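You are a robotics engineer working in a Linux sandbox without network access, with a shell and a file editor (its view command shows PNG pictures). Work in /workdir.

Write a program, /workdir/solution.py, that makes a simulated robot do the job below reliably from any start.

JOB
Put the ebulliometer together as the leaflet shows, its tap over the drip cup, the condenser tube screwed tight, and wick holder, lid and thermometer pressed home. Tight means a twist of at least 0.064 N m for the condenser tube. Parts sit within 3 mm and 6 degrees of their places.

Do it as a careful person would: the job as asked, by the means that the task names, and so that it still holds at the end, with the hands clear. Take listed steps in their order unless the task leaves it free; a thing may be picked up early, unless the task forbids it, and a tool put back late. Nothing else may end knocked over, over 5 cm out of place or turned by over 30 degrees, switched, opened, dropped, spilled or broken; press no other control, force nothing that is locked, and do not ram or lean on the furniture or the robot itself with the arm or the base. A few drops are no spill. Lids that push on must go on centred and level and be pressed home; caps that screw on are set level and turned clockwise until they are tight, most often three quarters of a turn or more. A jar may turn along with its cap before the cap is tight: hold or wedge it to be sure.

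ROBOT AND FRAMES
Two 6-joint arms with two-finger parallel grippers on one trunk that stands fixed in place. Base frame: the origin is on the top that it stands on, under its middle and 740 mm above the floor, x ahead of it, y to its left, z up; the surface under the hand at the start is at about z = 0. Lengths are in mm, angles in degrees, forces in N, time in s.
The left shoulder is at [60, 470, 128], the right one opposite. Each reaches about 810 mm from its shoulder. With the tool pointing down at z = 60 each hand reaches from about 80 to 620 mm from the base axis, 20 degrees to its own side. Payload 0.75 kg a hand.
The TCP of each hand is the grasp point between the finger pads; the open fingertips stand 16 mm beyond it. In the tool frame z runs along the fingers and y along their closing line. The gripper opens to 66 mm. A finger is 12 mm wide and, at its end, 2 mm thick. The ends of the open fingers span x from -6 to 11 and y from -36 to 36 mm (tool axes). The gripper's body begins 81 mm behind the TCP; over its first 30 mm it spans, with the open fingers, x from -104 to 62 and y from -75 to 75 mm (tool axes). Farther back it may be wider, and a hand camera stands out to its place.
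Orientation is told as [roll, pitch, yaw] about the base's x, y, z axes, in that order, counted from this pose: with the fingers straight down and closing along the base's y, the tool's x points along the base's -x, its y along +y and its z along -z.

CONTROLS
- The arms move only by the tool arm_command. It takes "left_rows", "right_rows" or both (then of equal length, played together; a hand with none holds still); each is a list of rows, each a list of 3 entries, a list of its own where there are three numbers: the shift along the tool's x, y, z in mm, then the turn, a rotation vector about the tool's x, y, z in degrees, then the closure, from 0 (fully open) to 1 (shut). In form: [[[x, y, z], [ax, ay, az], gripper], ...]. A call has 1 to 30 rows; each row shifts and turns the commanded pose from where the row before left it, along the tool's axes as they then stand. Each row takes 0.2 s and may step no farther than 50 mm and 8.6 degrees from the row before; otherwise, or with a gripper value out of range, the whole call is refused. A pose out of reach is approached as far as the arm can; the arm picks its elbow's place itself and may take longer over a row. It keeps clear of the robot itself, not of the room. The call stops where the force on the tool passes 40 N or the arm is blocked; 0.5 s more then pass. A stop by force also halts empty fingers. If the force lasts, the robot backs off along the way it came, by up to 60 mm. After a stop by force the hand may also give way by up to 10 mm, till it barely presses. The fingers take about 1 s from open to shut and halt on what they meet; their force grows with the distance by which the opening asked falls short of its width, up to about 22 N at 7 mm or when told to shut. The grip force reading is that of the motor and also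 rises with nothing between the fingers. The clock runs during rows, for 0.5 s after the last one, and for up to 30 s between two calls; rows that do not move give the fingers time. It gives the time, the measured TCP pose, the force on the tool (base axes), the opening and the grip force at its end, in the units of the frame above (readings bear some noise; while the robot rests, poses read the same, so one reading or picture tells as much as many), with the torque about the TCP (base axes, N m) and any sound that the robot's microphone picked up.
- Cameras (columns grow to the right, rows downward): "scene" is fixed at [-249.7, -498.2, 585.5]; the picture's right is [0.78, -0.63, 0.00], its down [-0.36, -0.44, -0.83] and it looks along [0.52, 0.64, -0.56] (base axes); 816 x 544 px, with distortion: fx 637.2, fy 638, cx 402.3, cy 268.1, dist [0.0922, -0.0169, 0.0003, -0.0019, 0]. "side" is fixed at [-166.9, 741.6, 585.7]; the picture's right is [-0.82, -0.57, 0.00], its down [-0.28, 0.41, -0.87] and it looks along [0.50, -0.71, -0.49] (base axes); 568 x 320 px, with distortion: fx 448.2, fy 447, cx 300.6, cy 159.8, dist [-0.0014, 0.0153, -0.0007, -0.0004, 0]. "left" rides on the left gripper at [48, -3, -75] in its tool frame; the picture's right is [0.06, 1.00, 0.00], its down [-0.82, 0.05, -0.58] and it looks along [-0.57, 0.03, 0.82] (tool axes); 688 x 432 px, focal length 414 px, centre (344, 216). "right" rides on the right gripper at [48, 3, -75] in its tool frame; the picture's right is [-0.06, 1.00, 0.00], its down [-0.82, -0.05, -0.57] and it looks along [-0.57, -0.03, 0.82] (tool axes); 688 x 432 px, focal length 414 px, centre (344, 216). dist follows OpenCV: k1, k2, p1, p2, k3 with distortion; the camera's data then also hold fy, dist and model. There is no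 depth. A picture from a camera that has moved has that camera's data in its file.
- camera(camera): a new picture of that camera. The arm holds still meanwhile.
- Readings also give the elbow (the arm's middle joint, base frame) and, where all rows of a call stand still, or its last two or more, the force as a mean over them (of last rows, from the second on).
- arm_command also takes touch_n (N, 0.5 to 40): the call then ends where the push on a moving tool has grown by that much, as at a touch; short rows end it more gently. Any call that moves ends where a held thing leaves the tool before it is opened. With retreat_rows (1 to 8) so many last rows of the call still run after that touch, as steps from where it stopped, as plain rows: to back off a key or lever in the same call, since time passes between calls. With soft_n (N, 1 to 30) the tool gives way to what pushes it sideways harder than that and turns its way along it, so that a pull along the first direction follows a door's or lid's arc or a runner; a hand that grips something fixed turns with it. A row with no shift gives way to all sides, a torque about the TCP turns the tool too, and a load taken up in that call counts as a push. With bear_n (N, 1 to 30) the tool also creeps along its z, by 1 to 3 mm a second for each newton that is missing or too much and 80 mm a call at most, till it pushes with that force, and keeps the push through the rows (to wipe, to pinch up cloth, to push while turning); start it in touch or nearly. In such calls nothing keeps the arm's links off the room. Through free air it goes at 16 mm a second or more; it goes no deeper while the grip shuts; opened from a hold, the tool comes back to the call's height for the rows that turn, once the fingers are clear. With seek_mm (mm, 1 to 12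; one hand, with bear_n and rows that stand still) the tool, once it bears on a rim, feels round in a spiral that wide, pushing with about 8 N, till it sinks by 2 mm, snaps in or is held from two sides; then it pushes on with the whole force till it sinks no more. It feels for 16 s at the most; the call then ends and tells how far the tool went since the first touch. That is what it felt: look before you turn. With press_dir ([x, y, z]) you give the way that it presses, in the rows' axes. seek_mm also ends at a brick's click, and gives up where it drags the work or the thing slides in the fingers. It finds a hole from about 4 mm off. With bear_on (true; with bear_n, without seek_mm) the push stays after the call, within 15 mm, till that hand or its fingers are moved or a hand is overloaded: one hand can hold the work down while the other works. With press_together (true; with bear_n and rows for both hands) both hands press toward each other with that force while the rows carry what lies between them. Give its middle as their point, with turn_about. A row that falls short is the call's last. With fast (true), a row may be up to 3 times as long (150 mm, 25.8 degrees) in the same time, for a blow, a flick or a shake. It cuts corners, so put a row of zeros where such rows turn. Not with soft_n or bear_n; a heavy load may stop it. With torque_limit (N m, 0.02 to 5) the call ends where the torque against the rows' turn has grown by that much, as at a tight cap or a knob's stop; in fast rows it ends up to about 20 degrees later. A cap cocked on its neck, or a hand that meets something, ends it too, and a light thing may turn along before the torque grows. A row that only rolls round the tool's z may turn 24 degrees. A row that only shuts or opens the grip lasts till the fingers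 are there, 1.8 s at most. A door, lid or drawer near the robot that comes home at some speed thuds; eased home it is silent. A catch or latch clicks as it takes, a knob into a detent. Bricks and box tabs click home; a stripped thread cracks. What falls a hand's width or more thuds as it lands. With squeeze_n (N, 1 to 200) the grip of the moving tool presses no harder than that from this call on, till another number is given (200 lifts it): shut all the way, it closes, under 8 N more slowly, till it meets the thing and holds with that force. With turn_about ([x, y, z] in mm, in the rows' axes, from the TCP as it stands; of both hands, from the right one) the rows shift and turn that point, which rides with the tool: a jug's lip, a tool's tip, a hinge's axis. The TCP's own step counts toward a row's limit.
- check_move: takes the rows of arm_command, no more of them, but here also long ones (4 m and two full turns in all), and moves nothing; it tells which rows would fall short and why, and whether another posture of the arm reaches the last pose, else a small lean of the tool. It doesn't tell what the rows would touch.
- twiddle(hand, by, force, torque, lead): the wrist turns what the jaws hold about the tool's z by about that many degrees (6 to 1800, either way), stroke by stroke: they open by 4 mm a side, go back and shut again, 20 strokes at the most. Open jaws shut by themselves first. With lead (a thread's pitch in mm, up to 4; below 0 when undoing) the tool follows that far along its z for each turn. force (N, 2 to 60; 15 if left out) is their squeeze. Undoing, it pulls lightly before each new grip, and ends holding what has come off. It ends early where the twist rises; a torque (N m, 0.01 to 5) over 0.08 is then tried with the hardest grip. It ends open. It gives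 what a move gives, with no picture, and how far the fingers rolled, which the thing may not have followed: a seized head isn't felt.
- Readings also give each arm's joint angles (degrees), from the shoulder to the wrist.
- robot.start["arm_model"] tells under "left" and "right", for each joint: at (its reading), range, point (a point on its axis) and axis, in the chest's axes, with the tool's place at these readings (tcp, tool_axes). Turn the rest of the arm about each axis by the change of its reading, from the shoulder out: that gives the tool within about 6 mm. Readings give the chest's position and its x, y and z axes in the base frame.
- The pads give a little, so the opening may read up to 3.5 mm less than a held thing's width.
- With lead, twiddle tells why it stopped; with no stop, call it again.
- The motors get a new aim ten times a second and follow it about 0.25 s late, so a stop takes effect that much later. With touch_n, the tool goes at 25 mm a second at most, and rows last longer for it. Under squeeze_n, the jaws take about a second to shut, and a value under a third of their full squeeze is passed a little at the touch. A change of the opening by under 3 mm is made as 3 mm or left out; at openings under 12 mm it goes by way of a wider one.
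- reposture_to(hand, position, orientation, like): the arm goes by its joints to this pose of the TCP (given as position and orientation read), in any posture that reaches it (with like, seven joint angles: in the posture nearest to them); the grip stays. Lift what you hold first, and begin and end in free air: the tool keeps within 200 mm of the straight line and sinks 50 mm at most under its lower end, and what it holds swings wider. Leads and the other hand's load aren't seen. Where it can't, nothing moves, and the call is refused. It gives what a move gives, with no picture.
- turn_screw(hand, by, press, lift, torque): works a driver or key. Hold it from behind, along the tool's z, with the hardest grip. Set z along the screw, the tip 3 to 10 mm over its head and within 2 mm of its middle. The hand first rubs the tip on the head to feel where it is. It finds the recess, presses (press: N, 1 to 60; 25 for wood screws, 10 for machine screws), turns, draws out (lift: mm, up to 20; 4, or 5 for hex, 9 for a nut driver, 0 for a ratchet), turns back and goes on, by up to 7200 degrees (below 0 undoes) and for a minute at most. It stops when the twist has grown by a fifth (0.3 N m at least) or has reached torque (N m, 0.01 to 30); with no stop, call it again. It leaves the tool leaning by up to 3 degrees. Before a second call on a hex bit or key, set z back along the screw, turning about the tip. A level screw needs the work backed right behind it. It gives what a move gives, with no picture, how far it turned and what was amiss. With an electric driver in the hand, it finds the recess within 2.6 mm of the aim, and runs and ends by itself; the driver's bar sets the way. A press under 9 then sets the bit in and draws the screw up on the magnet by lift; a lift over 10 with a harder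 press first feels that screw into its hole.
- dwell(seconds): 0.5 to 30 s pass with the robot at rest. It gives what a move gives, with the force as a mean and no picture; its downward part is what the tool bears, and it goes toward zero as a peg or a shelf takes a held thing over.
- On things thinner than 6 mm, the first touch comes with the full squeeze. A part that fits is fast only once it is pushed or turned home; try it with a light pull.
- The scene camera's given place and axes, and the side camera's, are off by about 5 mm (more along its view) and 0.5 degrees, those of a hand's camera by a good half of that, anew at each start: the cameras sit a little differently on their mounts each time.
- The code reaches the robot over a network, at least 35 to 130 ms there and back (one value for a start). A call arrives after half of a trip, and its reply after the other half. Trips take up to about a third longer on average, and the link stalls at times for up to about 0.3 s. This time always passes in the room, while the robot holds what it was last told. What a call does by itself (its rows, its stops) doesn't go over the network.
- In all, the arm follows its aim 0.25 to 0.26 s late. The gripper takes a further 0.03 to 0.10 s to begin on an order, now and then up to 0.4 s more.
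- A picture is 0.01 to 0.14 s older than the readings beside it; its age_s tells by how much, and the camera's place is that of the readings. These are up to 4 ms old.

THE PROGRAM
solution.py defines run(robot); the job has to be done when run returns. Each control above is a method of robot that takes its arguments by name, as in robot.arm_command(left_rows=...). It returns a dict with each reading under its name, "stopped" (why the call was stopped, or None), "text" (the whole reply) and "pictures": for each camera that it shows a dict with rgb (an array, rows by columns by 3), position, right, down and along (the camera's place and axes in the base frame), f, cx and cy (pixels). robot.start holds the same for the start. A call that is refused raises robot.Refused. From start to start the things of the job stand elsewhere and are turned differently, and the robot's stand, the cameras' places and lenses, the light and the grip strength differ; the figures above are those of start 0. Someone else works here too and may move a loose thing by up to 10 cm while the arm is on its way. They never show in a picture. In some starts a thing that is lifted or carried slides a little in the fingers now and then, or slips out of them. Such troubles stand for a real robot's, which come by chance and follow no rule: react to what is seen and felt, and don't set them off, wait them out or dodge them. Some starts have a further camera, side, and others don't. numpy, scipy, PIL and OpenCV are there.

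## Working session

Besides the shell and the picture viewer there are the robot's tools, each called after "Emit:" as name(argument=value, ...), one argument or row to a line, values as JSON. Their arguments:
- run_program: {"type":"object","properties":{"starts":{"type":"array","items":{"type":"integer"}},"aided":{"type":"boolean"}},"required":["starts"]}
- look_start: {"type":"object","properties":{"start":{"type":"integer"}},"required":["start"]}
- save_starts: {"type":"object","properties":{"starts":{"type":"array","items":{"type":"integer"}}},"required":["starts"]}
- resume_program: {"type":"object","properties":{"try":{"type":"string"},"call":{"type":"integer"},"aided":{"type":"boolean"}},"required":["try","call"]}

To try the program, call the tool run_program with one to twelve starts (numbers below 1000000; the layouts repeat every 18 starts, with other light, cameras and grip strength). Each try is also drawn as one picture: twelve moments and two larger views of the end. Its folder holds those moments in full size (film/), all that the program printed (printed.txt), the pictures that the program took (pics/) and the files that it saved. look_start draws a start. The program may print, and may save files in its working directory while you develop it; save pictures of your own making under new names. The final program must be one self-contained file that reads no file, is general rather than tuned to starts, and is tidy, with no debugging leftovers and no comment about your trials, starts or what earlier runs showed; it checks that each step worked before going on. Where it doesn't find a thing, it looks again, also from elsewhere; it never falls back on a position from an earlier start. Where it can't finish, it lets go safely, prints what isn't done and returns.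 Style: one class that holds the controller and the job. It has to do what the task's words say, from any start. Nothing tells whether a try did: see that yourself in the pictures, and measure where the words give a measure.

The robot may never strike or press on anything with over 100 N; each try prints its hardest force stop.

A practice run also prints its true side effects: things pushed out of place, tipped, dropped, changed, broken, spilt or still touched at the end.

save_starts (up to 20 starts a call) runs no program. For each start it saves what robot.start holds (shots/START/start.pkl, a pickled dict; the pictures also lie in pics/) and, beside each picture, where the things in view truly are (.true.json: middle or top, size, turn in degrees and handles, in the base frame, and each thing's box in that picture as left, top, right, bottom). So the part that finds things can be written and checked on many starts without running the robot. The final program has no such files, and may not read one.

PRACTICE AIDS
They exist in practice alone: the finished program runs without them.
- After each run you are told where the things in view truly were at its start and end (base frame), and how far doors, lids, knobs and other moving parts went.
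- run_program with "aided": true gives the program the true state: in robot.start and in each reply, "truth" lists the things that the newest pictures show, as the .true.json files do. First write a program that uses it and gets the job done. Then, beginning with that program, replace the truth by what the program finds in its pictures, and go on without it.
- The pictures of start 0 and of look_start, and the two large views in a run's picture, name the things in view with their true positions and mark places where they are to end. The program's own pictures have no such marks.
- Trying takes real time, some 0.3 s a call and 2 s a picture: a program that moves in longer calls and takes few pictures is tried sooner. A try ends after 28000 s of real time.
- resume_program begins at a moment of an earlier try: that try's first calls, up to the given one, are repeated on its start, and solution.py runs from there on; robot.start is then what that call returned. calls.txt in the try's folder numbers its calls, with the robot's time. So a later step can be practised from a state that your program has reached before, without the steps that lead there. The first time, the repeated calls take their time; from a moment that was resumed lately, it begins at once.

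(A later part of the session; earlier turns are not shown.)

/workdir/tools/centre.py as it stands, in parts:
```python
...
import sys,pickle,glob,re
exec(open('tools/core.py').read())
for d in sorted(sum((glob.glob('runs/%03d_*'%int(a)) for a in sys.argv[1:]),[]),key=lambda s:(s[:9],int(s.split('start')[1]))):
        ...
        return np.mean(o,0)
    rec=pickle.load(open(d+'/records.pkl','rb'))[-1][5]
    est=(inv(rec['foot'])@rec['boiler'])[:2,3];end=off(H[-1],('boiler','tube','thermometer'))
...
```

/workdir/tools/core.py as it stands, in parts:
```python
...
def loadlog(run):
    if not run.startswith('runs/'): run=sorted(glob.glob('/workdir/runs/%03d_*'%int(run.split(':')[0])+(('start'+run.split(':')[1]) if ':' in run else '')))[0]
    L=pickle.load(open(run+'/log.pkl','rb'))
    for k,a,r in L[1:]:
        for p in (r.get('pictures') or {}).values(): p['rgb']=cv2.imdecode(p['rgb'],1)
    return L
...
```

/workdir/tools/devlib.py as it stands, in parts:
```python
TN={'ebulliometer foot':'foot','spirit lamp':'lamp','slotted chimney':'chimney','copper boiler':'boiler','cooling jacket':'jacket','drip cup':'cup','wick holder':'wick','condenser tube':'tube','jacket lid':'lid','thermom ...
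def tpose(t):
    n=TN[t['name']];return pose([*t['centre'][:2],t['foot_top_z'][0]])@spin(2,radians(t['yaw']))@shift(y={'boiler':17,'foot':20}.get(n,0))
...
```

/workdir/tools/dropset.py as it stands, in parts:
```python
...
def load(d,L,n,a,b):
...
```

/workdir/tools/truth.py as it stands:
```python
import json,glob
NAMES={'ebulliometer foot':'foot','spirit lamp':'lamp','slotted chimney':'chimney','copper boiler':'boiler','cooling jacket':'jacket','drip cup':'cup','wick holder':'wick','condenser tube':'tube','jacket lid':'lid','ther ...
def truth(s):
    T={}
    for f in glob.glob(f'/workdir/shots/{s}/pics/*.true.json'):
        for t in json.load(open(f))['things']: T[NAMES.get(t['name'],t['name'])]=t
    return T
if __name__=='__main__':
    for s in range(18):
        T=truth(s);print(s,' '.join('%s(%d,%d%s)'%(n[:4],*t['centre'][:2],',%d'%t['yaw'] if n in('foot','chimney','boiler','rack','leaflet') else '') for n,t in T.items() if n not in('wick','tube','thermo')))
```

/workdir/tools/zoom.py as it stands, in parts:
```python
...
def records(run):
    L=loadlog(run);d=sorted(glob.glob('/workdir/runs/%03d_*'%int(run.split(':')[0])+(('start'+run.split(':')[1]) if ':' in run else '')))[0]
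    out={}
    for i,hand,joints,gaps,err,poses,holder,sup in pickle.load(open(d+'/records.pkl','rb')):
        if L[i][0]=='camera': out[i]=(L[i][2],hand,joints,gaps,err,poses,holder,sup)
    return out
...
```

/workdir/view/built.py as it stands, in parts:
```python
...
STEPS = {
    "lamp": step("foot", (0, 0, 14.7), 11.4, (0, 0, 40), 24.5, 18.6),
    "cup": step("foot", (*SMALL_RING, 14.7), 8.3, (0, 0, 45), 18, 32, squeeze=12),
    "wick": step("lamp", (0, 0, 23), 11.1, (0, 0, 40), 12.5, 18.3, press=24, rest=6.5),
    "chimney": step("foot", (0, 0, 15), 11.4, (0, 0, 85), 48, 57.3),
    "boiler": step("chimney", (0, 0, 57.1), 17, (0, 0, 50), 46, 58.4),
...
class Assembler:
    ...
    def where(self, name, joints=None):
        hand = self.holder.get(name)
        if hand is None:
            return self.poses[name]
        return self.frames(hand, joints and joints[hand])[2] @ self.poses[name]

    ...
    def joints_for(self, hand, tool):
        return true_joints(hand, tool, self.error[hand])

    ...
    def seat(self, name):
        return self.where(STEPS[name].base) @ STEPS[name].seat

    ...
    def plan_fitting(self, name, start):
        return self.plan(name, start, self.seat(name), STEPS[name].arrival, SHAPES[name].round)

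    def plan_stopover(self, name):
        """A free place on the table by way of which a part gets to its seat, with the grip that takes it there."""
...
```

```bash
cd /workdir && for r in 021_start56 022_start69 023_start66; do echo "=== $r"; grep -n "def aim_tap" -A22 runs/$r/solution.py | cut -c1-150; done; for r in 022_start63 022_start67 022_start70 022_start69 022_start76; do echo "== $r"; cat runs/$r/printed.txt | cut -c1-150; n=$(grep -n CHECKPOINT runs/$r/notes.txt | tail -2 | head -1 | cut -d: -f1); tail -n +$n runs/$r/notes.txt | cut -c1-170 | grep -v " view " ; done
```

```text
=== 021_start56
1583:    def aim_tap(self):
1584-        """Sees whether the tap is still over the cup, and turns the boiler by its body if it is not."""
1585-        self.subject = "boiler"
1586-        plan = self.plan_hold("boiler", grips(STEPS["boiler"].tips, LEANS[:, None], HEADINGS).reshape(-1, 4, 4), OPEN)
1587-        watcher = OTHER[plan.hand]
1588-        self.park(plan.hand)
1589-        self.jostle()
1590-        self.inspect(watcher, "boiler", 0.5, least=2)
1591-        self.note("tap", "boiler", (*self.boiler_offset()[0], np.degrees(self.boiler_offset()[1])))
1592-        if abs(self.boiler_offset()[1]) > YAW_LIMIT:
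1593-            self.reach("boiler", plan)
1594-            self.look_at(watcher, "boiler", [])
1595-            self.set_gap(plan.hand, 0, squeeze_n=200)
1596-            self.align(plan.hand, (0, 0, 0, 0))
1597-            self.note("tap", "boiler", (*self.boiler_offset()[0], np.degrees(self.boiler_offset()[1])))
1598-        if abs(self.boiler_offset()[1]) > YAW_LIMIT:
1599-            raise RuntimeError("the tap is not over the middle of the cup")
1600-
1601-    # ------------------------------------------------------------ the whole job
1602-
1603-    def free_hands(self):
1604-        """Opens the hands that hold no loose part, as after a mishap."""
1605-        for name in list(self.holder):
=== 022_start69
1596:    def aim_tap(self):
1597-        """Sees whether the tap is still over the cup, and turns the boiler by its body if it is not."""
1598-        self.subject = "boiler"
1599-        plan = self.plan_hold("boiler", grips(STEPS["boiler"].tips, LEANS[:, None], HEADINGS).reshape(-1, 4, 4), OPEN)
1600-        watcher = OTHER[plan.hand]
1601-        self.park(plan.hand)
1602-        self.jostle()
1603-        self.inspect(watcher, "boiler", 0.5, least=2)
1604-        self.note("tap", "boiler", (*self.boiler_offset()[0], np.degrees(self.boiler_offset()[1])))
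1605-        if abs(self.boiler_offset()[1]) > YAW_LIMIT:
1606-            self.reach("boiler", plan)
1607-            self.look_at(watcher, "boiler", [])
1608-            self.set_gap(plan.hand, 0, squeeze_n=200)
1609-            self.align(plan.hand, (0, 0, 0, 0))
1610-            self.note("tap", "boiler", (*self.boiler_offset()[0], np.degrees(self.boiler_offset()[1])))
1611-        if abs(self.boiler_offset()[1]) > YAW_LIMIT:
1612-            raise RuntimeError("the tap is not over the middle of the cup")
1613-
1614-    # ------------------------------------------------------------ the whole job
1615-
1616-    def free_hands(self):
1617-        """Opens the hands that hold no loose part, as after a mishap."""
1618-        for name in list(self.holder):
--
1759:    def aim_tap():
1760-        if todo:
1761-            todo.clear();A.subject='boiler'
1762-            plan=A.plan_hold('boiler',grips(STEPS['boiler'].tips,LEANS[:,None],HEADINGS).reshape(-1,4,4),OPEN);A.note('plan','boiler',plan)
1763-            A.reach('boiler',plan);A.look_at(OTHER[plan.hand],'boiler',[]);A.set_gap(plan.hand,0,squeeze_n=200);A.align(plan.hand,[radians(turn)]
1764-        T()
1765-    A.inspect,A.press,A.confirm,A.aim_tap=inspect,press,confirm,aim_tap
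1766-    A.assemble()
=== 023_start66
1654:    def aim_tap(self):
1655-        """Sees whether the tap is still over the cup, and turns the boiler by its body if it is not."""
1656-        self.subject = "boiler"
1657-        self.prepare()
1658-        plan = self.plan_hold("boiler", grips(STEPS["boiler"].tips, LEANS[:, None], HEADINGS).reshape(-1, 4, 4), OPEN)
1659-        watcher = OTHER[plan.hand]
1660-        self.park(plan.hand)
1661-        self.jostle()
1662-        self.inspect(watcher, "boiler", 0.5, least=2)
1663-        self.note("tap", "boiler", (*self.boiler_offset()[0], np.degrees(self.boiler_offset()[1])))
1664-        if abs(self.boiler_offset()[1]) > YAW_LIMIT:
1665-            self.reach("boiler", plan)
1666-            self.look_at(watcher, "boiler", [])
1667-            self.set_gap(plan.hand, 0, squeeze_n=200)
1668-            self.align(plan.hand, (0, 0, 0, 0))
1669-            self.note("tap", "boiler", (*self.boiler_offset()[0], np.degrees(self.boiler_offset()[1])))
1670-        if abs(self.boiler_offset()[1]) > YAW_LIMIT:
1671-            raise RuntimeError("the tap is not over the middle of the cup")
1672-
1673-    # ------------------------------------------------------------ the whole job
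1674-
1675-    def free_hands(self):
1676-        """Opens the hands that hold no loose part, as after a mishap."""
== 022_start63
forced: unseen tube broken lid blind tube turn 8
Trying again: forced blind.
Trying again: the tube does not show in its seat.
Trying again: the jacket does not show where it was.
Trying again: forced after snap.
The ebulliometer is assembled.
#660 CHECKPOINT ['foot', 'lamp', 'cup', 'wick', 'chimney', 'boiler', 'tube', 'jacket', 'lid', 'thermometer']
#660 1344s plan boiler right lean -75 price 4.5 way [  0.   0. -55.]
#675 1366s back boiler w[-1.2  0.4  0.1] a[ 0.1 -0.3  3.9] sd 0.75 T[-0.9  0.9 -0.1] tilt 0 yaw 1 [2.17, 0.41, 3.16] F[-0.7 -3.3  2. ] gap 57.4
#677 1369s back boiler w[ 0.1 -0.1  0. ] a[ 0.3 -0.3  7.4] sd 0.85 T[ 1.6 -0.2 -0.1] tilt 0 yaw 5 [1.4, -0.66, 6.65] F[-0.6  6.5 -5.1] gap 57.4
#683 1378s forced boiler w[-0.6 -1.1 -0.2] a[ 0.4 -0.5  8.1] sd 0.88 T[ 0.9 -0.7 -0.1] tilt 0 yaw 7
#693 1398s tap boiler w[-0.4 -0.9 -0.1] a[ 0.3 -0.2  7.7] sd 0.46 T[ 0.9 -0.7 -0.1] tilt 0 yaw 7 [0.45, 0.31, 7.66]
#707 1418s back boiler w[-0.3 -0.7 -0. ] a[ 0.2 -0.2  7.3] sd 0.80 T[ 0.9 -0.7 -0.1] tilt 0 yaw 6 [0.84, -0.32, 7.29] F[-1.5 -4.1  2.2] gap 57.8
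#709 1423s back boiler w[-1.5 -0.2 -0.1] a[ 0.4 -0.3  0.4] sd 0.98 T[-1.   0.2 -0.1] tilt 0 yaw -1 [1.61, 0.92, 0.51] F[ 2.6 -3.6  0.5] gap 57.8
#711 1426s back boiler w[-1.6 -0.7 -0.2] a[ 0.3 -0.2  0.1] sd 1.02 T[-1.  -0.8 -0.1] tilt 0 yaw -1 [1.27, 1.56, -0.21] F[ 2.5 -2.1  0.4] gap 57.8
#713 1429s back boiler w[-0.6 -0.2 -0.3] a[ 0.2 -0.2  0.8] sd 1.08 T[ 0.   0.2 -0.1] tilt 0 yaw -1 [1.57, 0.23, 0.37] F[-1.2  3.9 -2.7] gap 57.8
#719 1438s tap boiler w[-0.6 -0.1 -0.2] a[ 0.1 -0.2  0.4] sd 1.10 T[ 0.   0.2 -0.1] tilt 0 yaw -1 [1.46, 0.06, 0.28]
#719 CHECKPOINT ['foot', 'lamp', 'cup', 'wick', 'chimney', 'boiler', 'tube', 'jacket', 'lid', 'thermometer']
== 022_start67
forced: unseen jacket broken wick blind lamp turn 8
Trying again: forced blind.
Trying again: the left arm was stopped: stopped in row 2 (left hand): the held thing left the tool; the commanded pose is now the measured one.
Trying again: forced after snap.
Trying again: the left arm was stopped: stopped in row 2 (left hand): the held thing left the tool; the commanded pose is now the measured one.
Trying again: the jacket does not show in its seat.
Trying again: the tap is not over the middle of the cup.
The ebulliometer is assembled.
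#763 CHECKPOINT ['foot', 'lamp', 'cup', 'wick', 'chimney', 'boiler', 'tube', 'jacket', 'lid', 'thermometer']
#763 1576s plan boiler left lean -75 price 4.4 way [  0.   0. -55.]
#780 1598s back boiler w[-1.2 -0.6 -0.5] a[ 0.3 -0.4  0.3] sd 0.64 T[-1.2 -0.7 -0.1] tilt 0 yaw 1 [-0.37, 0.06, -1.69] F[ 1.7 -3.8 -0.6] gap 58.2
#782 1602s back boiler w[-1.8 -0.9 -0.6] a[ 0.2 -0.3  2.7] sd 0.72 T[ 0.2 -1.3 -0.1] tilt 0 yaw 3 [-2.04, 2.0, 7.46] F[ 2.3 -6.2 -1.7] gap 58.2
#788 1610s forced boiler w[-0.9  0.1 -0.6] a[-0.  -0.3  2.2] sd 0.72 T[ 0.2 -0.3 -0.1] tilt 0 yaw 3
#797 1630s tap boiler w[-0.9 -0.1 -0.4] a[-0.2 -0.2  2.7] sd 0.46 T[ 0.2 -0.3 -0.1] tilt 0 yaw 3 [-1.2, 1.91, 7.99]
#814 1653s back boiler w[-1.1  0.  -0.4] a[-0.1 -0.2  2.6] sd 0.62 T[ 0.2 -0.3 -0.1] tilt 0 yaw 3 [-1.29, 2.08, 7.73] F[ 2.5 -4.7 -0.6] gap 57.7
#816 1656s back boiler w[-0.8  1.  -0.3] a[ 0.1 -0.2 -4.1] sd 0.69 T[-0.3  0.7 -0.1] tilt 0 yaw -3 [0.3, 1.83, 0.45] F[-4.9  9.1  3. ] gap 57.7
#818 1660s back boiler w[-0.7  0.8 -0.3] a[ 0.1 -0.1 -3.9] sd 0.69 T[-0.3  0.7 -0.1] tilt 0 yaw -3 [0.13, 1.84, 0.68] F[-4.5  7.8  2.5] gap 57.7
#820 1662s back boiler w[-0.6  0.8 -0.3] a[ 0.1 -0.3 -4.7] sd 0.70 T[-0.3 -0.  -0.1] tilt 0 yaw -4 [0.11, 1.62, -0.43] F[-4.3  7.1  3. ] gap 57.7
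#826 1670s tap boiler w[ 0.1  1.1 -0.3] a[-0.  -0.2 -8. ] sd 0.69 T[ 1.   0.8 -0.1] tilt 0 yaw -7 [0.66, 0.86, -3.75]
#826 1670s TROUBLE  the tap is not over the middle of the cup
#835 1686s tap boiler w[ 0.4  0.9 -0.2] a[-0.2 -0.1 -7.4] sd 0.46 T[ 1.   0.8 -0.1] tilt 0 yaw -7 [0.64, 0.64, -3.36]
#835 CHECKPOINT ['foot', 'lamp', 'cup', 'wick', 'chimney', 'boiler', 'tube', 'jacket', 'lid', 'thermometer']
== 022_start70
forced: unseen cup broken wick blind thermometer turn -8
Trying again: the cup does not show in its seat.
Trying again: forced after snap.
Trying again: forced blind.
The ebulliometer is assembled.
#638 CHECKPOINT ['foot', 'lamp', 'cup', 'wick', 'chimney', 'boiler', 'tube', 'jacket', 'lid', 'thermometer']
#638 1293s plan boiler right lean -75 price 4.3 way [  0.   0. -55.]
#654 1316s back boiler w[-0.1 -0.8 -0. ] a[ 0.  -0.3  2.2] sd 0.71 T[ 0.1 -0.  -0.1] tilt 0 yaw 4 [0.31, -0.59, -1.8] F[ 2.3  2.2 -0.5] gap 57.8
#656 1321s back boiler w[ 1.2 -0.4  0.5] a[ 0.1 -0.4 -3.2] sd 0.77 T[ 1.8  0.2 -0.1] tilt 0 yaw -2 [-0.95, -1.73, -7.65] F[5.5 5.2 0.2] gap 57.8
#662 1330s forced boiler w[ 0.8 -0.8  0.5] a[ 0.2 -0.4 -3.6] sd 0.80 T[ 0.6 -0.6 -0.1] tilt 0 yaw -2
#673 1349s tap boiler w[ 0.3 -1.1  0.2] a[ 0.2 -0.3 -0.7] sd 0.48 T[ 0.6 -0.6 -0.1] tilt 0 yaw -2 [-0.63, -0.15, -7.09]
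#686 1370s back boiler w[ 0.4 -0.8 -0. ] a[ 0.2 -0.1 -3.5] sd 0.67 T[ 1.6  0.4 -0.1] tilt 0 yaw -3 [-0.65, -0.96, -8.2] F[-1.7 -3.3  2.1] gap 57.8
#688 1374s back boiler w[ 1.  -0.7 -0.1] a[0.1 0.  3.2] sd 0.76 T[ 2.3  0.8 -0.1] tilt 0 yaw 4 [-1.23, -1.67, -0.38] F[-6.  -4.4  1.5] gap 57.8
#690 1378s back boiler w[ 0.6 -0.8 -0.1] a[-0.   0.1  3.2] sd 0.78 T[ 1.3  0.8 -0.1] tilt 0 yaw 4 [-1.09, -1.35, -0.12] F[-3.2 -1.8  0.8] gap 57.8
#692 1381s back boiler w[ 0.4 -0.9 -0.2] a[-0.   0.1  3.2] sd 0.78 T[ 1.3  0.8 -0.1] tilt 0 yaw 4 [-0.96, -1.27, -0.2] F[-0.5  0.3  0.6] gap 57.8
#698 1391s tap boiler w[ 0.2 -0.9 -0.2] a[-0.1  0.3  2.9] sd 0.79 T[ 1.3  0.8 -0.1] tilt 0 yaw 4 [-0.88, -1.28, -0.21]
#698 CHECKPOINT ['foot', 'lamp', 'cup', 'wick', 'chimney', 'boiler', 'tube', 'jacket', 'lid', 'thermometer']
== 022_start69
forced: unseen tube broken lid blind lid turn 8
Trying again: the cup does not show where it was.
Trying again: the tube does not show in its seat.
Trying again: forced blind.
Trying again: forced after snap.
The ebulliometer is assembled.
#704 CHECKPOINT ['foot', 'lamp', 'cup', 'wick', 'chimney', 'boiler', 'tube', 'jacket', 'lid', 'thermometer']
#704 1402s plan boiler right lean -75 price 4.4 way [  0.   0. -55.]
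#719 1427s back boiler w[ 0.3 -0.6 -0.2] a[0.4 0.1 1.2] sd 0.96 T[ 1.   0.  -0.1] tilt 0 yaw -1 [1.73, 0.43, -1.21] F[-1.4 -1.3  2.3] gap 57.6
#721 1432s back boiler w[-0.8 -0.4 -0.2] a[0.5 0.  9.6] sd 1.11 T[-0.7 -0.2 -0.1] tilt 0 yaw 7 [0.68, 0.77, 7.45] F[-0.7  6.2 -1.8] gap 57.6
#727 1442s forced boiler w[-1.  -0.8 -0.2] a[ 0.4 -0.1  7.4] sd 1.21 T[-0.7 -0.2 -0.1] tilt 0 yaw 7
#741 1466s tap boiler w[-0.7  0.6 -0.1] a[0.5 0.1 9.7] sd 0.52 T[-0.7 -0.2 -0.1] tilt 0 yaw 7 [0.29, 1.66, 8.16]
#756 1488s back boiler w[-0.9 -0.3 -0.2] a[0.6 0.  8.2] sd 0.90 T[-0.7 -0.2 -0.1] tilt 0 yaw 7 [0.21, 0.46, 7.73] F[ 1.7  6.4 -0.6] gap 57.6
#758 1493s back boiler w[-0.2 -1.9 -0.3] a[ 0.2 -0.  -0. ] sd 1.09 T[ 0.7 -0.  -0.1] tilt 0 yaw -0 [0.21, -1.52, 0.23] F[-0.8 -6.7  1.7] gap 57.6
#760 1496s back boiler w[ 0.1 -1.5 -0.1] a[ 0.1 -0.2 -0.4] sd 1.19 T[ 0.7 -1.  -0.1] tilt 0 yaw -0 [0.23, -1.2, 0.15] F[-1.7 -6.7  1.8] gap 57.6
#762 1500s back boiler w[ 0.1 -1.4 -0.3] a[ 0.1 -0.2 -0.3] sd 1.28 T[ 0.7 -0.  -0.1] tilt 0 yaw -0 [0.26, -0.84, -0.08] F[-2.  -8.   2.2] gap 57.6
#766 1505s tap boiler w[ 0.1 -1.6 -0.4] a[ 0.3 -0.3 -0.2] sd 1.01 T[ 0.7 -0.  -0.1] tilt 0 yaw -0 [0.59, -1.08, 0.49]
#766 CHECKPOINT ['foot', 'lamp', 'cup', 'wick', 'chimney', 'boiler', 'tube', 'jacket', 'lid', 'thermometer']
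== 022_start76
forced: unseen cup broken lid blind tube turn 8
Trying again: the cup does not show in its seat.
Trying again: forced blind.
Trying again: forced after snap.
The ebulliometer is assembled.
#645 CHECKPOINT ['foot', 'lamp', 'cup', 'wick', 'chimney', 'boiler', 'tube', 'jacket', 'lid', 'thermometer']
#645 1279s plan boiler left lean -75 price 4.5 way [  0.   0. -55.]
#658 1303s back boiler w[ 0.5 -0.   0. ] a[0.1 0.2 0.2] sd 0.76 T[ 0.1 -1.1 -0.1] tilt 0 yaw 0 [0.53, -1.1, 0.3] F[1.  1.1 2.2] gap 58.3
#660 1307s back boiler w[-0.8  0.4  0.1] a[0.  0.2 7.6] sd 0.87 T[-1.9 -0.5 -0.1] tilt 0 yaw 7 [-0.85, -1.23, 7.64] F[ 4.6 -0.3 -3.2] gap 58.3
#666 1314s forced boiler w[-0.6  0.3  0.2] a[0.5 0.3 7.4] sd 0.91 T[-1.2 -0.4 -0.1] tilt 0 yaw 7
#673 1328s tap boiler w[-0.7  0.4  0. ] a[0.3 0.1 6.6] sd 0.46 T[-1.2 -0.4 -0.1] tilt 0 yaw 7 [-0.25, -0.98, 7.63]
#685 1350s back boiler w[-0.8  0.3  0.1] a[0.3 0.  7. ] sd 0.77 T[-1.2 -0.4 -0.1] tilt 0 yaw 7 [-0.3, -1.02, 8.55] F[-2.7  1.8  4. ] gap 58.3
#687 1354s back boiler w[0.7 1.2 0.1] a[ 0.2 -0.   0.3] sd 0.89 T[ 0.1  0.9 -0.1] tilt 0 yaw 1 [0.53, 0.61, 0.48] F[-5.2  1.3  2.2] gap 58.3
#691 1360s tap boiler w[0.7 1.4 0.1] a[ 0.4 -0.   0.8] sd 0.90 T[ 0.1  0.9 -0.1] tilt 0 yaw 1 [0.37, 0.83, 0.71]
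#691 CHECKPOINT ['foot', 'lamp', 'cup', 'wick', 'chimney', 'boiler', 'tube', 'jacket', 'lid', 'thermometer']
```

```bash
cd /workdir && sed -n 455,515p src/f_skills.py; sed -n 25,40p src/d_estimate.py; grep -n "def reach" -A22 src/f_skills.py; grep -n "def all_grips" -A6 src/*.py; grep -n "def open_gap" -A5 src/*.py;  grep -n "def stack" -A6 src/*.py; grep -n "def hand_over" -A16 src/*.py
```

```text
    def boiler_offset(self):
        """How far the boiler stands off the middle of the foot's ring, and its tap off the line to the cup."""
        offset = inv(self.where("foot")) @ self.where("boiler")
        return offset[:2, 3], np.arctan2(offset[1, 0], offset[0, 0])

    def align(self, hand, yaws):
        """With the boiler or its tube in the fingers, turns it to each yaw in turn till it is in line; lets go."""
        self.track_boiler(OTHER[hand])
        for name in self.stack("boiler"):
            self.hand_over(name, hand)
        for yaw in yaws:
            aside, turn = self.boiler_offset()
            self.note("back", "boiler", (*aside, np.degrees(turn)))
            if yaw == 0 and abs(turn) < radians(1.5) and norm(aside) < 1.2:
                break
            centred = pose(-0.7 * self.where("foot")[:3, :2] @ aside) @ self.where("boiler")
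            self.glide(hand, self.tool_for("boiler", centred @ spin(2, np.clip(yaw - turn, -0.35, 0.35))))
            self.track_boiler(OTHER[hand])
        for name in self.stack("boiler"):
            self.hand_over(name, None)
        self.set_gap(hand, min(OPEN, self.gap(hand) + 14))
        self.back_off(hand)
        self.track_boiler(OTHER[hand])

    def screw_tube(self):
        """Screws the tube tight, then turns back the boiler and, by way of its tap, the chimney."""
        self.subject = "tube"
        self.prepare()
        plan = self.plan_hold("tube", COLLAR @ pointing(HEADINGS, 0), COLLAR_GAP)
        self.note("plan", "tube", plan)
        self.reach("tube", plan)
        self.look_at(OTHER[plan.hand], "tube", [])
        tight = self.tighten(plan.hand)
        self.roll(plan.hand, -3, 1)
        self.align(plan.hand, (SLOT_PLAY, 0, 0, 0))
        self.inspect(OTHER[plan.hand], "tube", 0.8)
        self.note("screwed", "chimney", (*self.boiler_offset()[0], np.degrees(self.boiler_offset()[1])))
        if not tight or not self.is_seated("tube", home=True):
            raise RuntimeError("the tube is not screwed home")

    def aim_tap(self):
        """Sees whether the tap is still over the cup, and turns the boiler by its body if it is not."""
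        self.subject = "boiler"
        self.prepare()
        plan = self.plan_hold("boiler", all_grips("boiler"), OPEN)
        watcher = OTHER[plan.hand]
        self.park(plan.hand)
        self.jostle()
        self.inspect(watcher, "boiler", 0.5, least=2)
        self.note("tap", "boiler", (*self.boiler_offset()[0], np.degrees(self.boiler_offset()[1])))
        if abs(self.boiler_offset()[1]) > YAW_LIMIT:
            self.reach("boiler", plan)
            self.look_at(watcher, "boiler", [])
            self.set_gap(plan.hand, 0, squeeze_n=200)
            self.align(plan.hand, (0, 0, 0, 0))
            self.note("tap", "boiler", (*self.boiler_offset()[0], np.degrees(self.boiler_offset()[1])))
        if abs(self.boiler_offset()[1]) > YAW_LIMIT:
            raise RuntimeError("the tap is not over the middle of the cup")

    # ------------------------------------------------------------ the whole job
WAYS_OUT = np.array([(0, 0, -55), (48, 0, -22), (-48, 0, -22)], float)
WAYS_IN = WAYS_OUT[:2]  # from these the hand's camera sees what is to be gripped

# How far a fitted part can shift (mm) and turn (degrees) in its seat.
PLAY = {"foot": (0.8, 0.4), "lamp": (0.5, 0), "cup": (0.5, 0), "chimney": (0.4, 1), "boiler": (0.4, 1.5),
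        "jacket": (0.3, 0)}
NUDGES = [(0, 0), (0, 0), (1.2, 0), (-1, 0.8)]  # the aim of each try at a seat
COLLAR, COLLAR_GAP, PITCH = shift(z=31.5), 32.0, 1.5
TIGHT = 0.18  # N m over the idle twist; leaves a margin for the friction of the joints
SLOT_PLAY, YAW_LIMIT = radians(7), radians(3.5)  # of the tap in the chimney's slot, and over the cup


def all_grips(name):
    return grips(STEPS[name].tips, LEANS[:, None], HEADINGS).reshape(-1, 4, 4)


132:    def reach(self, name, plan):
133-        """Brings the open fingers round a thing, looking at it on the way."""
134-        hand = plan.hand
135-        self.park(OTHER[hand])
136-        self.travel(hand, self.joints_for(hand, self.where(name) @ plan.grip @ pose(plan.way)))
137-        self.unsettle([name], spread(1.5, 0.2))
138-        self.confirm(name, plan)
139-        self.closure[hand] = 1 - plan.gap / OPEN
140-        for share in (0.6, 0.35, 0.15):
141-            tool = self.where(name) @ plan.grip @ pose(share * plan.way)
142-            self.step_to(hand, self.joints_for(hand, tool), pace=15, rest=0)
143-        self.settle(hand, self.where(name) @ plan.grip, PAD[:3, 3], 1.5, 1.5, 3)
144-        self.confirm(name, plan)
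145-        self.settle(hand, self.where(name) @ plan.grip, PAD[:3, 3], 1.1, 1.1, 4)
146-
147-    def confirm(self, name, plan):
148-        fit = self.look(plan.hand)[name]
149-        if not fit or fit.support < GOOD_SUPPORT:
150-            self.lost |= {name, "rack"} if name in RACKED and name not in self.origin else {name}
151-            self.blind.append(self.where(name) @ plan.grip)
152-            raise RuntimeError(f"the {name} does not show where it was")
153-
154-    def holds(self, name):
src/d_estimate.py:37:def all_grips(name):
src/d_estimate.py-38-    return grips(STEPS[name].tips, LEANS[:, None], HEADINGS).reshape(-1, 4, 4)
src/d_estimate.py-39-
src/d_estimate.py-40-
src/d_estimate.py-41-def open_gap(name):
src/d_estimate.py-42-    """How far the fingers open round a part."""
src/d_estimate.py-43-    return min(OPEN, STEPS[name].width + 22)
src/d_estimate.py:41:def open_gap(name):
src/d_estimate.py-42-    """How far the fingers open round a part."""
src/d_estimate.py-43-    return min(OPEN, STEPS[name].width + 22)
src/d_estimate.py-44-
src/d_estimate.py-45-
src/d_estimate.py-46-class Assembler:
src/d_estimate.py:139:    def stack(self, name):
src/d_estimate.py-140-        """A thing and the fitted parts that stand on it."""
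src/d_estimate.py-141-        return [name] + [part for rider in self.built[1:] if STEPS[rider].base == name for part in self.stack(rider)]
src/d_estimate.py-142-
src/d_estimate.py-143-    def jostle(self, scale=1.0):
src/d_estimate.py-144-        """Allows for the play that the fitted parts have in their seats."""
src/d_estimate.py-145-        for name, (across, yaw) in PLAY.items():
src/d_estimate.py:120:    def hand_over(self, name, hand):
src/d_estimate.py-121-        """From now on a thing rides with this hand or, with None, stays where it is."""
src/d_estimate.py-122-        self.drift({side: self.joints(side) for side in SIDE})
src/d_estimate.py-123-        frame, slopes = self.where(name), self.slopes(name)
src/d_estimate.py-124-        self.holder.pop(name, None)
src/d_estimate.py-125-        if hand:
src/d_estimate.py-126-            self.holder[name] = hand
src/d_estimate.py-127-            frame = inv(self.tool(hand)) @ frame
src/d_estimate.py-128-            slopes[:, SLOTS[hand]] -= adjoint(inv(frame)) @ error_slopes(hand, self.joints(hand), self.error[hand])[0]
src/d_estimate.py-129-        self.poses[name] = frame
src/d_estimate.py-130-        self.rebase(name, slopes, 0)
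src/d_estimate.py-131-
src/d_estimate.py-132-    def unsettle(self, names, doubt, centre=np.eye(4)):
src/d_estimate.py-133-        """Allows for a common move of these things about a frame that is given in the first one's."""
src/d_estimate.py-134-        slopes = np.zeros((len(self.cov), 6))
src/d_estimate.py-135-        for name in names:
src/d_estimate.py-136-            slopes[SLOTS[name]] = adjoint(inv(self.where(name)) @ self.where(names[0]) @ centre)
```

```bash
cd /workdir && cat > tools/yaws.py <<'E'
# yaws.py batch... : true and estimated yaw of chimney and boiler at the end
import sys,pickle,glob,re
exec(open('tools/core.py').read())
rows=[]
for d in sorted(sum((glob.glob('runs/%03d_*'%int(a)) for a in sys.argv[1:]),[]),key=lambda s:(s[:9],int(s.split('start')[1]))):
    if 'assembled' not in open(d+'/printed.txt').read(): continue
    L=pickle.load(open(d+'/log.pkl','rb'));T={}
    for k,x,r in L:
        for t in r.get('truth') or []:
            if t['name'] in TN: T[TN[t['name']]]=t
    rec=pickle.load(open(d+'/records.pkl','rb'))[-1][5]
    def y(P,n):
        o=inv(P['foot'])@P[n];return np.degrees(np.arctan2(o[1,0],o[0,0]))
    P={n:tpose(t) for n,t in T.items()}
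    rows.append([y(P,'chimney'),y(rec,'chimney'),y(P,'boiler'),y(rec,'boiler')])
    print(d[5:].replace('start',''),'chim %.0f est %.1f  boil %.0f est %.1f'%tuple(rows[-1]),end=' | ' if len(rows)%3 else '\n')
R=np.array(rows);print('\nmean',R.mean(0),'sd',R.std(0),'err chim',(R[:,1]-R[:,0]).mean(),(R[:,1]-R[:,0]).std(),'boil',(R[:,3]-R[:,2]).mean(),(R[:,3]-R[:,2]).std(),'rel max',abs(R[:,0]-R[:,2]).max())
E
timeout 550 python3 tools/yaws.py 21 22 23 29 31 32; grep -n "def joint_margin" -B1 -A8 src/*.py; grep -n "^LIMITS\|^JOINT_\|^RANGE" src/*.py; sed -n 77,131p src/f_skills.py
```

```text
021_51 chim 0 est -3.2  boil 0 est 0.1 | 021_52 chim 0 est -1.2  boil 1 est 1.1 | 021_53 chim -1 est -1.5  boil -0 est 0.0
021_54 chim 0 est 0.6  boil 0 est 0.3 | 021_55 chim -3 est -3.0  boil -0 est -0.6 | 021_56 chim -0 est -5.5  boil -0 est 0.1
021_57 chim -2 est -1.8  boil -1 est -0.1 | 021_58 chim -3 est -3.1  boil -1 est -0.1 | 021_59 chim 1 est 2.0  boil 0 est -0.7
021_60 chim -1 est -0.9  boil 0 est 0.6 | 021_61 chim 1 est 0.1  boil 2 est 1.5 | 022_62 chim -0 est 5.4  boil 1 est 0.4
022_63 chim 1 est -0.1  boil 0 est 0.3 | 022_64 chim -1 est 0.7  boil 1 est -0.0 | 022_65 chim 4 est 3.4  boil -1 est -0.5
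022_67 chim 4 est 4.0  boil -3 est -3.4 | 022_68 chim 0 est 0.2  boil -1 est 0.3 | 022_69 chim 1 est 0.7  boil 1 est 0.5
022_70 chim -3 est -3.1  boil 1 est -0.2 | 022_75 chim 2 est 1.5  boil -1 est 0.1 | 022_76 chim -1 est -0.1  boil 0 est 0.7
022_77 chim -4 est -8.4  boil 0 est -0.6 | 023_66 chim -1 est -0.7  boil 0 est -0.0 | 023_78 chim -3 est -2.6  boil -2 est -1.6
023_79 chim -1 est -1.5  boil 1 est 1.2 | 023_80 chim -3 est -1.9  boil -0 est 0.9 | 023_81 chim 0 est -0.7  boil -1 est -0.9
023_82 chim -2 est -1.8  boil 0 est -0.5 | 023_83 chim 0 est 0.8  boil -1 est -0.8 | 023_84 chim -3 est -2.5  boil -1 est -0.4
023_85 chim -1 est -1.6  boil -0 est -0.9 | 023_86 chim -1 est -1.2  boil 1 est 1.2 | 023_87 chim 1 est -3.5  boil 0 est -0.6
023_89 chim -4 est -4.1  boil -1 est -0.1 | 029_115 chim -1 est -1.5  boil 1 est 0.4 | 029_117 chim -2 est -2.6  boil -1 est -0.3
029_122 chim -4 est -3.7  boil -1 est -1.1 | 029_125 chim -1 est -0.4  boil -0 est 0.2 | 031_116 chim -2 est -0.9  boil -4 est -2.8
031_118 chim -2 est -1.9  boil 1 est 0.8 | 031_119 chim -3 est -4.0  boil -3 est -2.8 | 032_128 chim -4 est -2.9  boil -2 est -2.0
032_129 chim -1 est -1.2  boil 0 est 0.8 | 032_131 chim -1 est 0.6  boil 1 est 1.0 | 032_133 chim -1 est -1.7  boil 1 est 0.5

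mean [-1.   -1.22 -0.27 -0.18] sd [1.86 2.39 1.2  1.04] err chim -0.22075762678764774 1.6839364772162848 boil 0.09008583038148017 0.6168103751536991 rel max 7.000000000000011
src/a_geometry.py-127-
src/a_geometry.py:128:def joint_margin(joints):
src/a_geometry.py-129-    """How far the joints keep from their limits, a straight elbow and a straight wrist."""
src/a_geometry.py-130-    return np.nan_to_num(np.minimum(joints - JOINT_RANGE[:, 0], JOINT_RANGE[:, 1] - joints), nan=-9).min(-1)
src/a_geometry.py-131-
src/a_geometry.py-132-
src/a_geometry.py-133-def pointing(heading, lean):
src/a_geometry.py-134-    """The tool pointing down, leaning toward the heading with its camera behind."""
src/a_geometry.py-135-    return spin(2, heading) @ spin(1, -lean) @ DOWN
src/a_geometry.py-136-
src/a_geometry.py:93:JOINT_STIFFNESS = 1000 * np.array([95, 310, 300, 55, 125, 50])
src/a_geometry.py:94:JOINT_RANGE = radians([(-100, 130), (-90, 66), (28, 165), (-140, 140), (12, 122), (-168, 168)])
src/a_geometry.py:95:JOINT_PLAY = radians([0.13, 0.5, 0.1, 0, 0, 0])
    def plan(self, name, start, goal, arrival, any_turn):
        """The hand and grip that take a part best from one pose to another, and its turn there."""
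        gap, best = open_gap(name), SimpleNamespace(price=np.inf)
        leans = LEANS if is_upright(start) else HEADINGS
        shares = (1, 0.65) if name in SLENDER and not is_upright(start) else [1]  # of the usual height of the grip
        leans, shares = (grid.reshape(-1, 1) for grid in np.meshgrid(leans, shares))
        holds = grips(shares * STEPS[name].tips, leans, HEADINGS)
        fingertips = np.array([(x, y * gap / 2, 16) for x in (-2, 8) for y in (-1, 1)])
        lowest = placed(start @ holds, fingertips)[..., 2].min(-1)
        holds = inv(start) @ shift(z=(1.5 - lowest).clip(0, 6)) @ start @ holds
        for hand in SIDE:
            taking, ways = self.access(hand, start @ holds, gap)
            taking += self.effort(hand, shift(z=LIFT) @ start @ holds, gap, [name])
            taking += 0.8 * leans ** 2 + 3 * (shares < 1)
            leaving = self.access(hand, goal @ holds, gap, [name])[0]
            leaving += self.effort(hand, goal @ arrival @ holds, gap, [name])
            if name == "chimney":
                taking[:, abs(np.cos(HEADINGS)) > 0.8] = np.inf  # a finger would be on the slot
            for turn in range(len(HEADINGS) if any_turn else 1):
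                prices = taking + np.roll(leaving, -turn, 1)
                index = np.unravel_index(prices.argmin(), prices.shape)
                if prices[index] < best.price:
                    best = SimpleNamespace(price=prices[index], hand=hand, grip=holds[index], way=ways[index], gap=gap,
                                           turn=spin(2, HEADINGS[turn] - HEADINGS[0]))
        return best

    def plan_fitting(self, name, start):
        return self.plan(name, start, self.seat(name), STEPS[name].arrival, SHAPES[name].round)

    def plan_stopover(self, name):
        """A free place on the table by way of which a part gets to its seat, with the grip that takes it there."""
        spots = np.array([(x, y, 8) for x in range(140, 420, 30) for y in range(-210, 211, 30)], float)
        apart = np.min([distance_to_shape(SHAPES[other], placed(inv(self.where(other)), spots))
                        for other in self.poses if other != name], 0)
        merit = np.minimum(apart, 110) - 0.15 * norm(spots[:, :2] - (230, 0), axis=1)
        best = (np.inf, None, None)
        rests = [spin(2, yaw) for yaw in ([0] if SHAPES[name].round else HEADINGS[::4]) if name not in RACKED]
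        if not is_upright(self.where(name)):
            centred = pose(-turned(TOPPLED[name][0], SHAPES[name].centre) * [1, 1, 0]) @ TOPPLED[name][0]
            rests += list(spin(2, HEADINGS[::4]) @ centred)
        for index in np.argsort(-merit)[:12:4]:
            for rest in rests:
                spot = shift(*spots[index, :2]) @ rest
                plan = self.plan(name, self.where(name), spot, shift(z=LIFT), SHAPES[name].round)
                if plan.price < best[0]:
                    kept, self.poses[name] = self.poses[name], spot
                    price = plan.price + self.plan_fitting(name, spot).price
                    self.poses[name] = kept
                    best = min(best, (price, spot, plan), key=lambda option: option[0])
            if best[0] < 25:
                break
        return best

    # ------------------------------------------------------------ taking and leaving
```

```bash
cd /workdir && cat tools/layouts.py; cat tools/ed.py; grep -h " plan " runs/023_*/notes.txt runs/021_*/notes.txt | awk '{print $4, $9}' | sort -k1,1 -k2,2n | awk '{a[$1]=a[$1]" "$2} END{for(k in a) print k":"a[k]}'
```

```text
import json,pickle,glob,numpy as np,cv2
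for s in range(18):
    T={}
    for f in glob.glob(f'shots/{s}/pics/*.true.json'):
        for t in json.load(open(f))['things']: T[t['name']]=t
    st=pickle.load(open(f'shots/{s}/start.pkl','rb'))
    print('START',s,list(st['pictures']),st['left_position'],st['right_position'],st['chest position'],st['arm_model']['left']['point'][1])
    for c,p in st['pictures'].items():
        print('   cam',c,p['position'],p['along'],p['rgb'].shape,p['f'])
    for n,t in T.items(): print('     %-22s'%n,t['centre'],t['size'],t['yaw'],t['tilt'],t['foot_top_z'])
ims=[]
for s in range(18):
    im=cv2.imread(f'shots/{s}/pics/000_scene.png'); im=cv2.resize(im,(816,544)); cv2.putText(im,str(s),(10,30),0,1,(0,0,255),2); ims.append(im)
for k in range(3):
    g=ims[6*k:6*k+6]
    cv2.imwrite(f'view/scenes{k}.png',np.vstack([np.hstack(g[2*i:2*i+2]) for i in range(3)]))
def sub(f,a,b,c=1):
    s=open(f).read();assert s.count(a)>=1,(f,a);open(f,'w').write(s.replace(a,b) if c==0 else s.replace(a,b,c))
def cut(f,a,b,new=''):
    s=open(f).read();i=s.index(a);j=s.index(b,i) if b else len(s);open(f,'w').write(s[:i]+new+s[j:])
ga,sh,pi,d,e,f='src/a_geometry.py','src/b_shapes.py','src/c_pictures.py','src/d_estimate.py','src/e_motion.py','src/f_skills.py'
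wick: 0.8 1.8 1.9 1.9 2.0 2.0 2.0 2.1 2.1 2.1 2.1 2.1 2.2 2.3 2.4 2.4 2.4 2.4 2.6 2.6 2.8 3.1 3.1 3.2 3.6
chimney: 5.3 5.3 5.3 5.4 5.4 5.4 5.4 5.5 5.5 5.6 5.6 5.6 5.7 5.7 5.7 5.9 5.9 6.1 7.1 11.0 11.1 16.2 17.1 17.2 19.5
thermometer: 1.6 1.6 1.6 1.6 1.6 1.6 1.6 1.6 1.7 1.7 1.7 1.7 1.7 1.7 1.7 1.7 1.7 1.8 1.8 1.8 1.8 1.9 1.9 1.9 2.1 2.2 3.1 5.8
lid: 1.1 1.6 1.6 1.7 1.7 1.8 1.8 1.8 1.9 1.9 2.0 2.3 2.4 2.4 2.4 2.4 2.4 2.7 2.7 2.7 2.9 3.0 3.1 3.4 3.5 8.4
tube: 1.5 1.5 1.5 1.5 1.5 1.5 1.5 1.5 1.5 1.6 1.6 1.7 1.7 1.8 1.8 1.8 1.8 1.8 1.8 1.9 1.9 2.2 2.8 2.9 15.3 15.3 15.3 15.3 15.3 15.4 15.4 15.4 15.4 15.4 15.5 15.5 15.6 15.7 15.7 15.7 15.7 15.8 15.8 15.8 15.9 16.4 17.2 17.7
cup: 0.9 1.0 1.0 1.0 1.0 1.2 1.3 1.5 1.6 1.7 1.8 1.8 1.8 1.9 1.9 1.9 1.9 1.9 2.0 2.5 3.0 3.8 3.9 4.3 4.5 7.6
lamp: 0.7 0.7 0.8 0.8 0.8 0.9 0.9 0.9 0.9 0.9 0.9 0.9 1.0 1.0 1.0 1.0 1.3 1.3 1.3 1.3 1.5 1.6 1.6 1.7 2.5 3.8
jacket: 1.5 1.6 1.6 1.6 1.7 1.8 1.8 1.8 1.9 1.9 1.9 2.0 2.1 2.1 2.1 2.1 2.1 2.3 2.3 2.4 2.5 2.7 2.8 3.1 3.2 3.2 3.3 4.3
boiler: 5.6 5.7 5.7 5.8 5.8 5.9 5.9 5.9 5.9 5.9 6.0 6.0 6.1 6.3 6.3 6.4 6.4 6.5 6.7 7.0 7.0 7.9 8.2 11.4
```

```bash
cd /workdir && cat > tools/elbows.py <<'E'
# elbows.py layouts... : plans on the true layouts, with the elbow's bend at the seat
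import sys,pickle
exec(open('tools/core.py').read())
for s in map(int,sys.argv[1:]):
    st=pickle.load(open(f'shots/{s}/start.pkl','rb'));A=Assembler(SimpleNamespace(start=st))
    T=truth(s);A.poses={TN[t['name']]:tpose(t) for t in T.values()};A.built=['foot'];out=[]
    for n,r in STEPS.items():
        if n not in A.poses: A.poses[n]=A.seat(n);A.built.append(n);continue
        p=A.plan_fitting(n,A.where(n));tag=''
        if p.price>20:
            price,spot,first=A.plan_stopover(n)
            if price<p.price: tag='*(%.0f>%.0f)'%(p.price,price);A.poses[n]=spot@first.turn;p=A.plan_fitting(n,A.where(n))
        if p.price<np.inf:
            q=np.degrees(A.joints_for(p.hand,A.seat(n)@p.turn@p.grip));q0=np.degrees(A.joints_for(p.hand,A.where(n)@p.grip))
            out.append('%s%s %s %.0f e%.0f/%.0f'%(n[:3],tag,p.hand[0],p.price,q0[2],q[2]))
        else: out.append(n[:3]+' NONE')
        A.poses[n]=A.seat(n);A.built.append(n)
    print(s,' | '.join(out),flush=True)
E
nproc; (for g in "0 1 2 3 4" "5 6 7 8" "9 10 11 12 13" "14 15 16 17"; do OMP_NUM_THREADS=1 timeout 500 python3 tools/elbows.py $g > view/elb_${g// /_}.txt 2>&1 & done; wait); cat view/elb_*.txt | sort -n
```

```text
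2
0 lam l 1 e126/93 | cup l 1 e114/98 | wic l 3 e76/97 | chi l 5 e127/95 | boi l 6 e113/86 | tub r 2 e111/72 | jac r 2 e104/78 | lid r 3 e140/75 | the r 2 e124/75
1 lam l 1 e137/85 | cup l 2 e80/72 | wic r 2 e108/89 | chi l 6 e132/83 | boi l 6 e108/92 | tub r 1 e117/86 | jac r 2 e130/87 | lid r 3 e98/77 | the r 2 e127/89
2 lam l 2 e147/90 | cup l 2 e111/90 | wic r 2 e112/87 | chi l 5 e98/85 | boi l 6 e128/84 | tub r 2 e121/88 | jac r 2 e104/83 | lid r 2 e131/79 | the r 2 e124/81
3 lam l 4 e105/57 | cup r 9 e47/136 | wic r 2 e110/129 | chi l 16 e103/66 | boi r 11 e57/119 | tub r 3 e119/115 | jac r 3 e111/125 | lid r 3 e101/108 | the r 3 e136/125
4 lam l 1 e97/117 | cup l 1 e127/112 | wic l 3 e72/119 | chi l 5 e127/123 | boi l 6 e135/118 | tub l 3 e62/119 | jac l 2 e135/119 | lid*(inf>5) l 2 e101/105 | the l 6 e44/122
5 lam l 1 e93/118 | cup l 2 e138/133 | wic l 3 e76/121 | chi l 5 e97/124 | boi l 6 e121/114 | tub l 2 e68/118 | jac l 2 e88/118 | lid l 8 e51/121 | the r 2 e124/58
6 lam l 1 e98/87 | cup l 2 e140/97 | wic r 2 e93/83 | chi l 5 e125/85 | boi l 7 e141/79 | tub r 2 e112/75 | jac r 2 e105/81 | lid r 2 e108/77 | the r 2 e127/75
7 lam l 2 e129/71 | cup l 4 e112/59 | wic r 2 e112/105 | chi r 5 e92/97 | boi r 6 e77/114 | tub r 2 e118/106 | jac r 2 e130/104 | lid r 2 e113/88 | the r 2 e122/96
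8 lam l 1 e90/87 | cup l 2 e141/97 | wic r 2 e100/98 | chi l 6 e138/84 | boi l 6 e119/77 | tub r 2 e112/85 | jac r 2 e138/87 | lid r 2 e128/84 | the r 2 e110/93
9 lam r 1 e128/97 | cup l 3 e145/90 | wic l 3 e62/85 | chi l 6 e123/74 | boi l 6 e107/73 | tub r 2 e94/98 | jac r 2 e129/98 | lid l 2 e113/70 | the r 2 e107/94
10 lam r 1 e119/91 | cup l 1 e89/89 | wic r 3 e80/92 | chi l 6 e129/82 | boi l 6 e110/84 | tub r 2 e104/86 | jac r 2 e121/85 | lid l 3 e67/83 | the r 2 e119/94
11 lam l 1 e105/86 | cup l 2 e136/96 | wic r 4 e70/76 | chi l 5 e123/84 | boi l 6 e118/85 | tub r 2 e104/75 | jac l 2 e91/80 | lid l 3 e71/76 | the r 2 e117/71
12 lam r 1 e85/104 | cup l 2 e105/71 | wic r 2 e127/110 | chi r 10 e51/84 | boi l 6 e100/71 | tub r 2 e126/107 | jac l 2 e110/84 | lid r 2 e92/101 | the r 2 e129/100
13 lam r 1 e86/111 | cup l 2 e95/67 | wic r 2 e97/116 | chi l 6 e137/75 | boi l 7 e78/74 | tub r 2 e118/111 | jac r 3 e146/103 | lid r 2 e80/105 | the r 2 e126/104
14 lam r 1 e85/101 | cup l 2 e93/85 | wic r 2 e91/103 | chi l 7 e140/67 | boi l 6 e116/69 | tub r 2 e112/103 | jac r 2 e133/99 | lid r 2 e135/94 | the r 2 e122/100
15 lam r 1 e80/97 | cup r 5 e64/126 | wic r 2 e105/99 | chi l 18 e104/65 | boi r 8 e57/74 | tub r 1 e117/97 | jac r 3 e143/97 | lid r 2 e141/93 | the r 2 e116/89
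16 lam l 1 e137/89 | cup l 1 e121/93 | wic r 2 e119/93 | chi l 6 e73/88 | boi l 6 e97/81 | tub r 2 e122/90 | jac r 2 e115/86 | lid r 2 e102/82 | the r 2 e123/81
17 lam l 1 e96/90 | cup l 1 e102/95 | wic r 3 e75/77 | chi l 6 e133/81 | boi l 7 e137/90 | tub r 2 e108/74 | jac l 2 e128/87 | lid l 3 e70/75 | the r 2 e120/72
```

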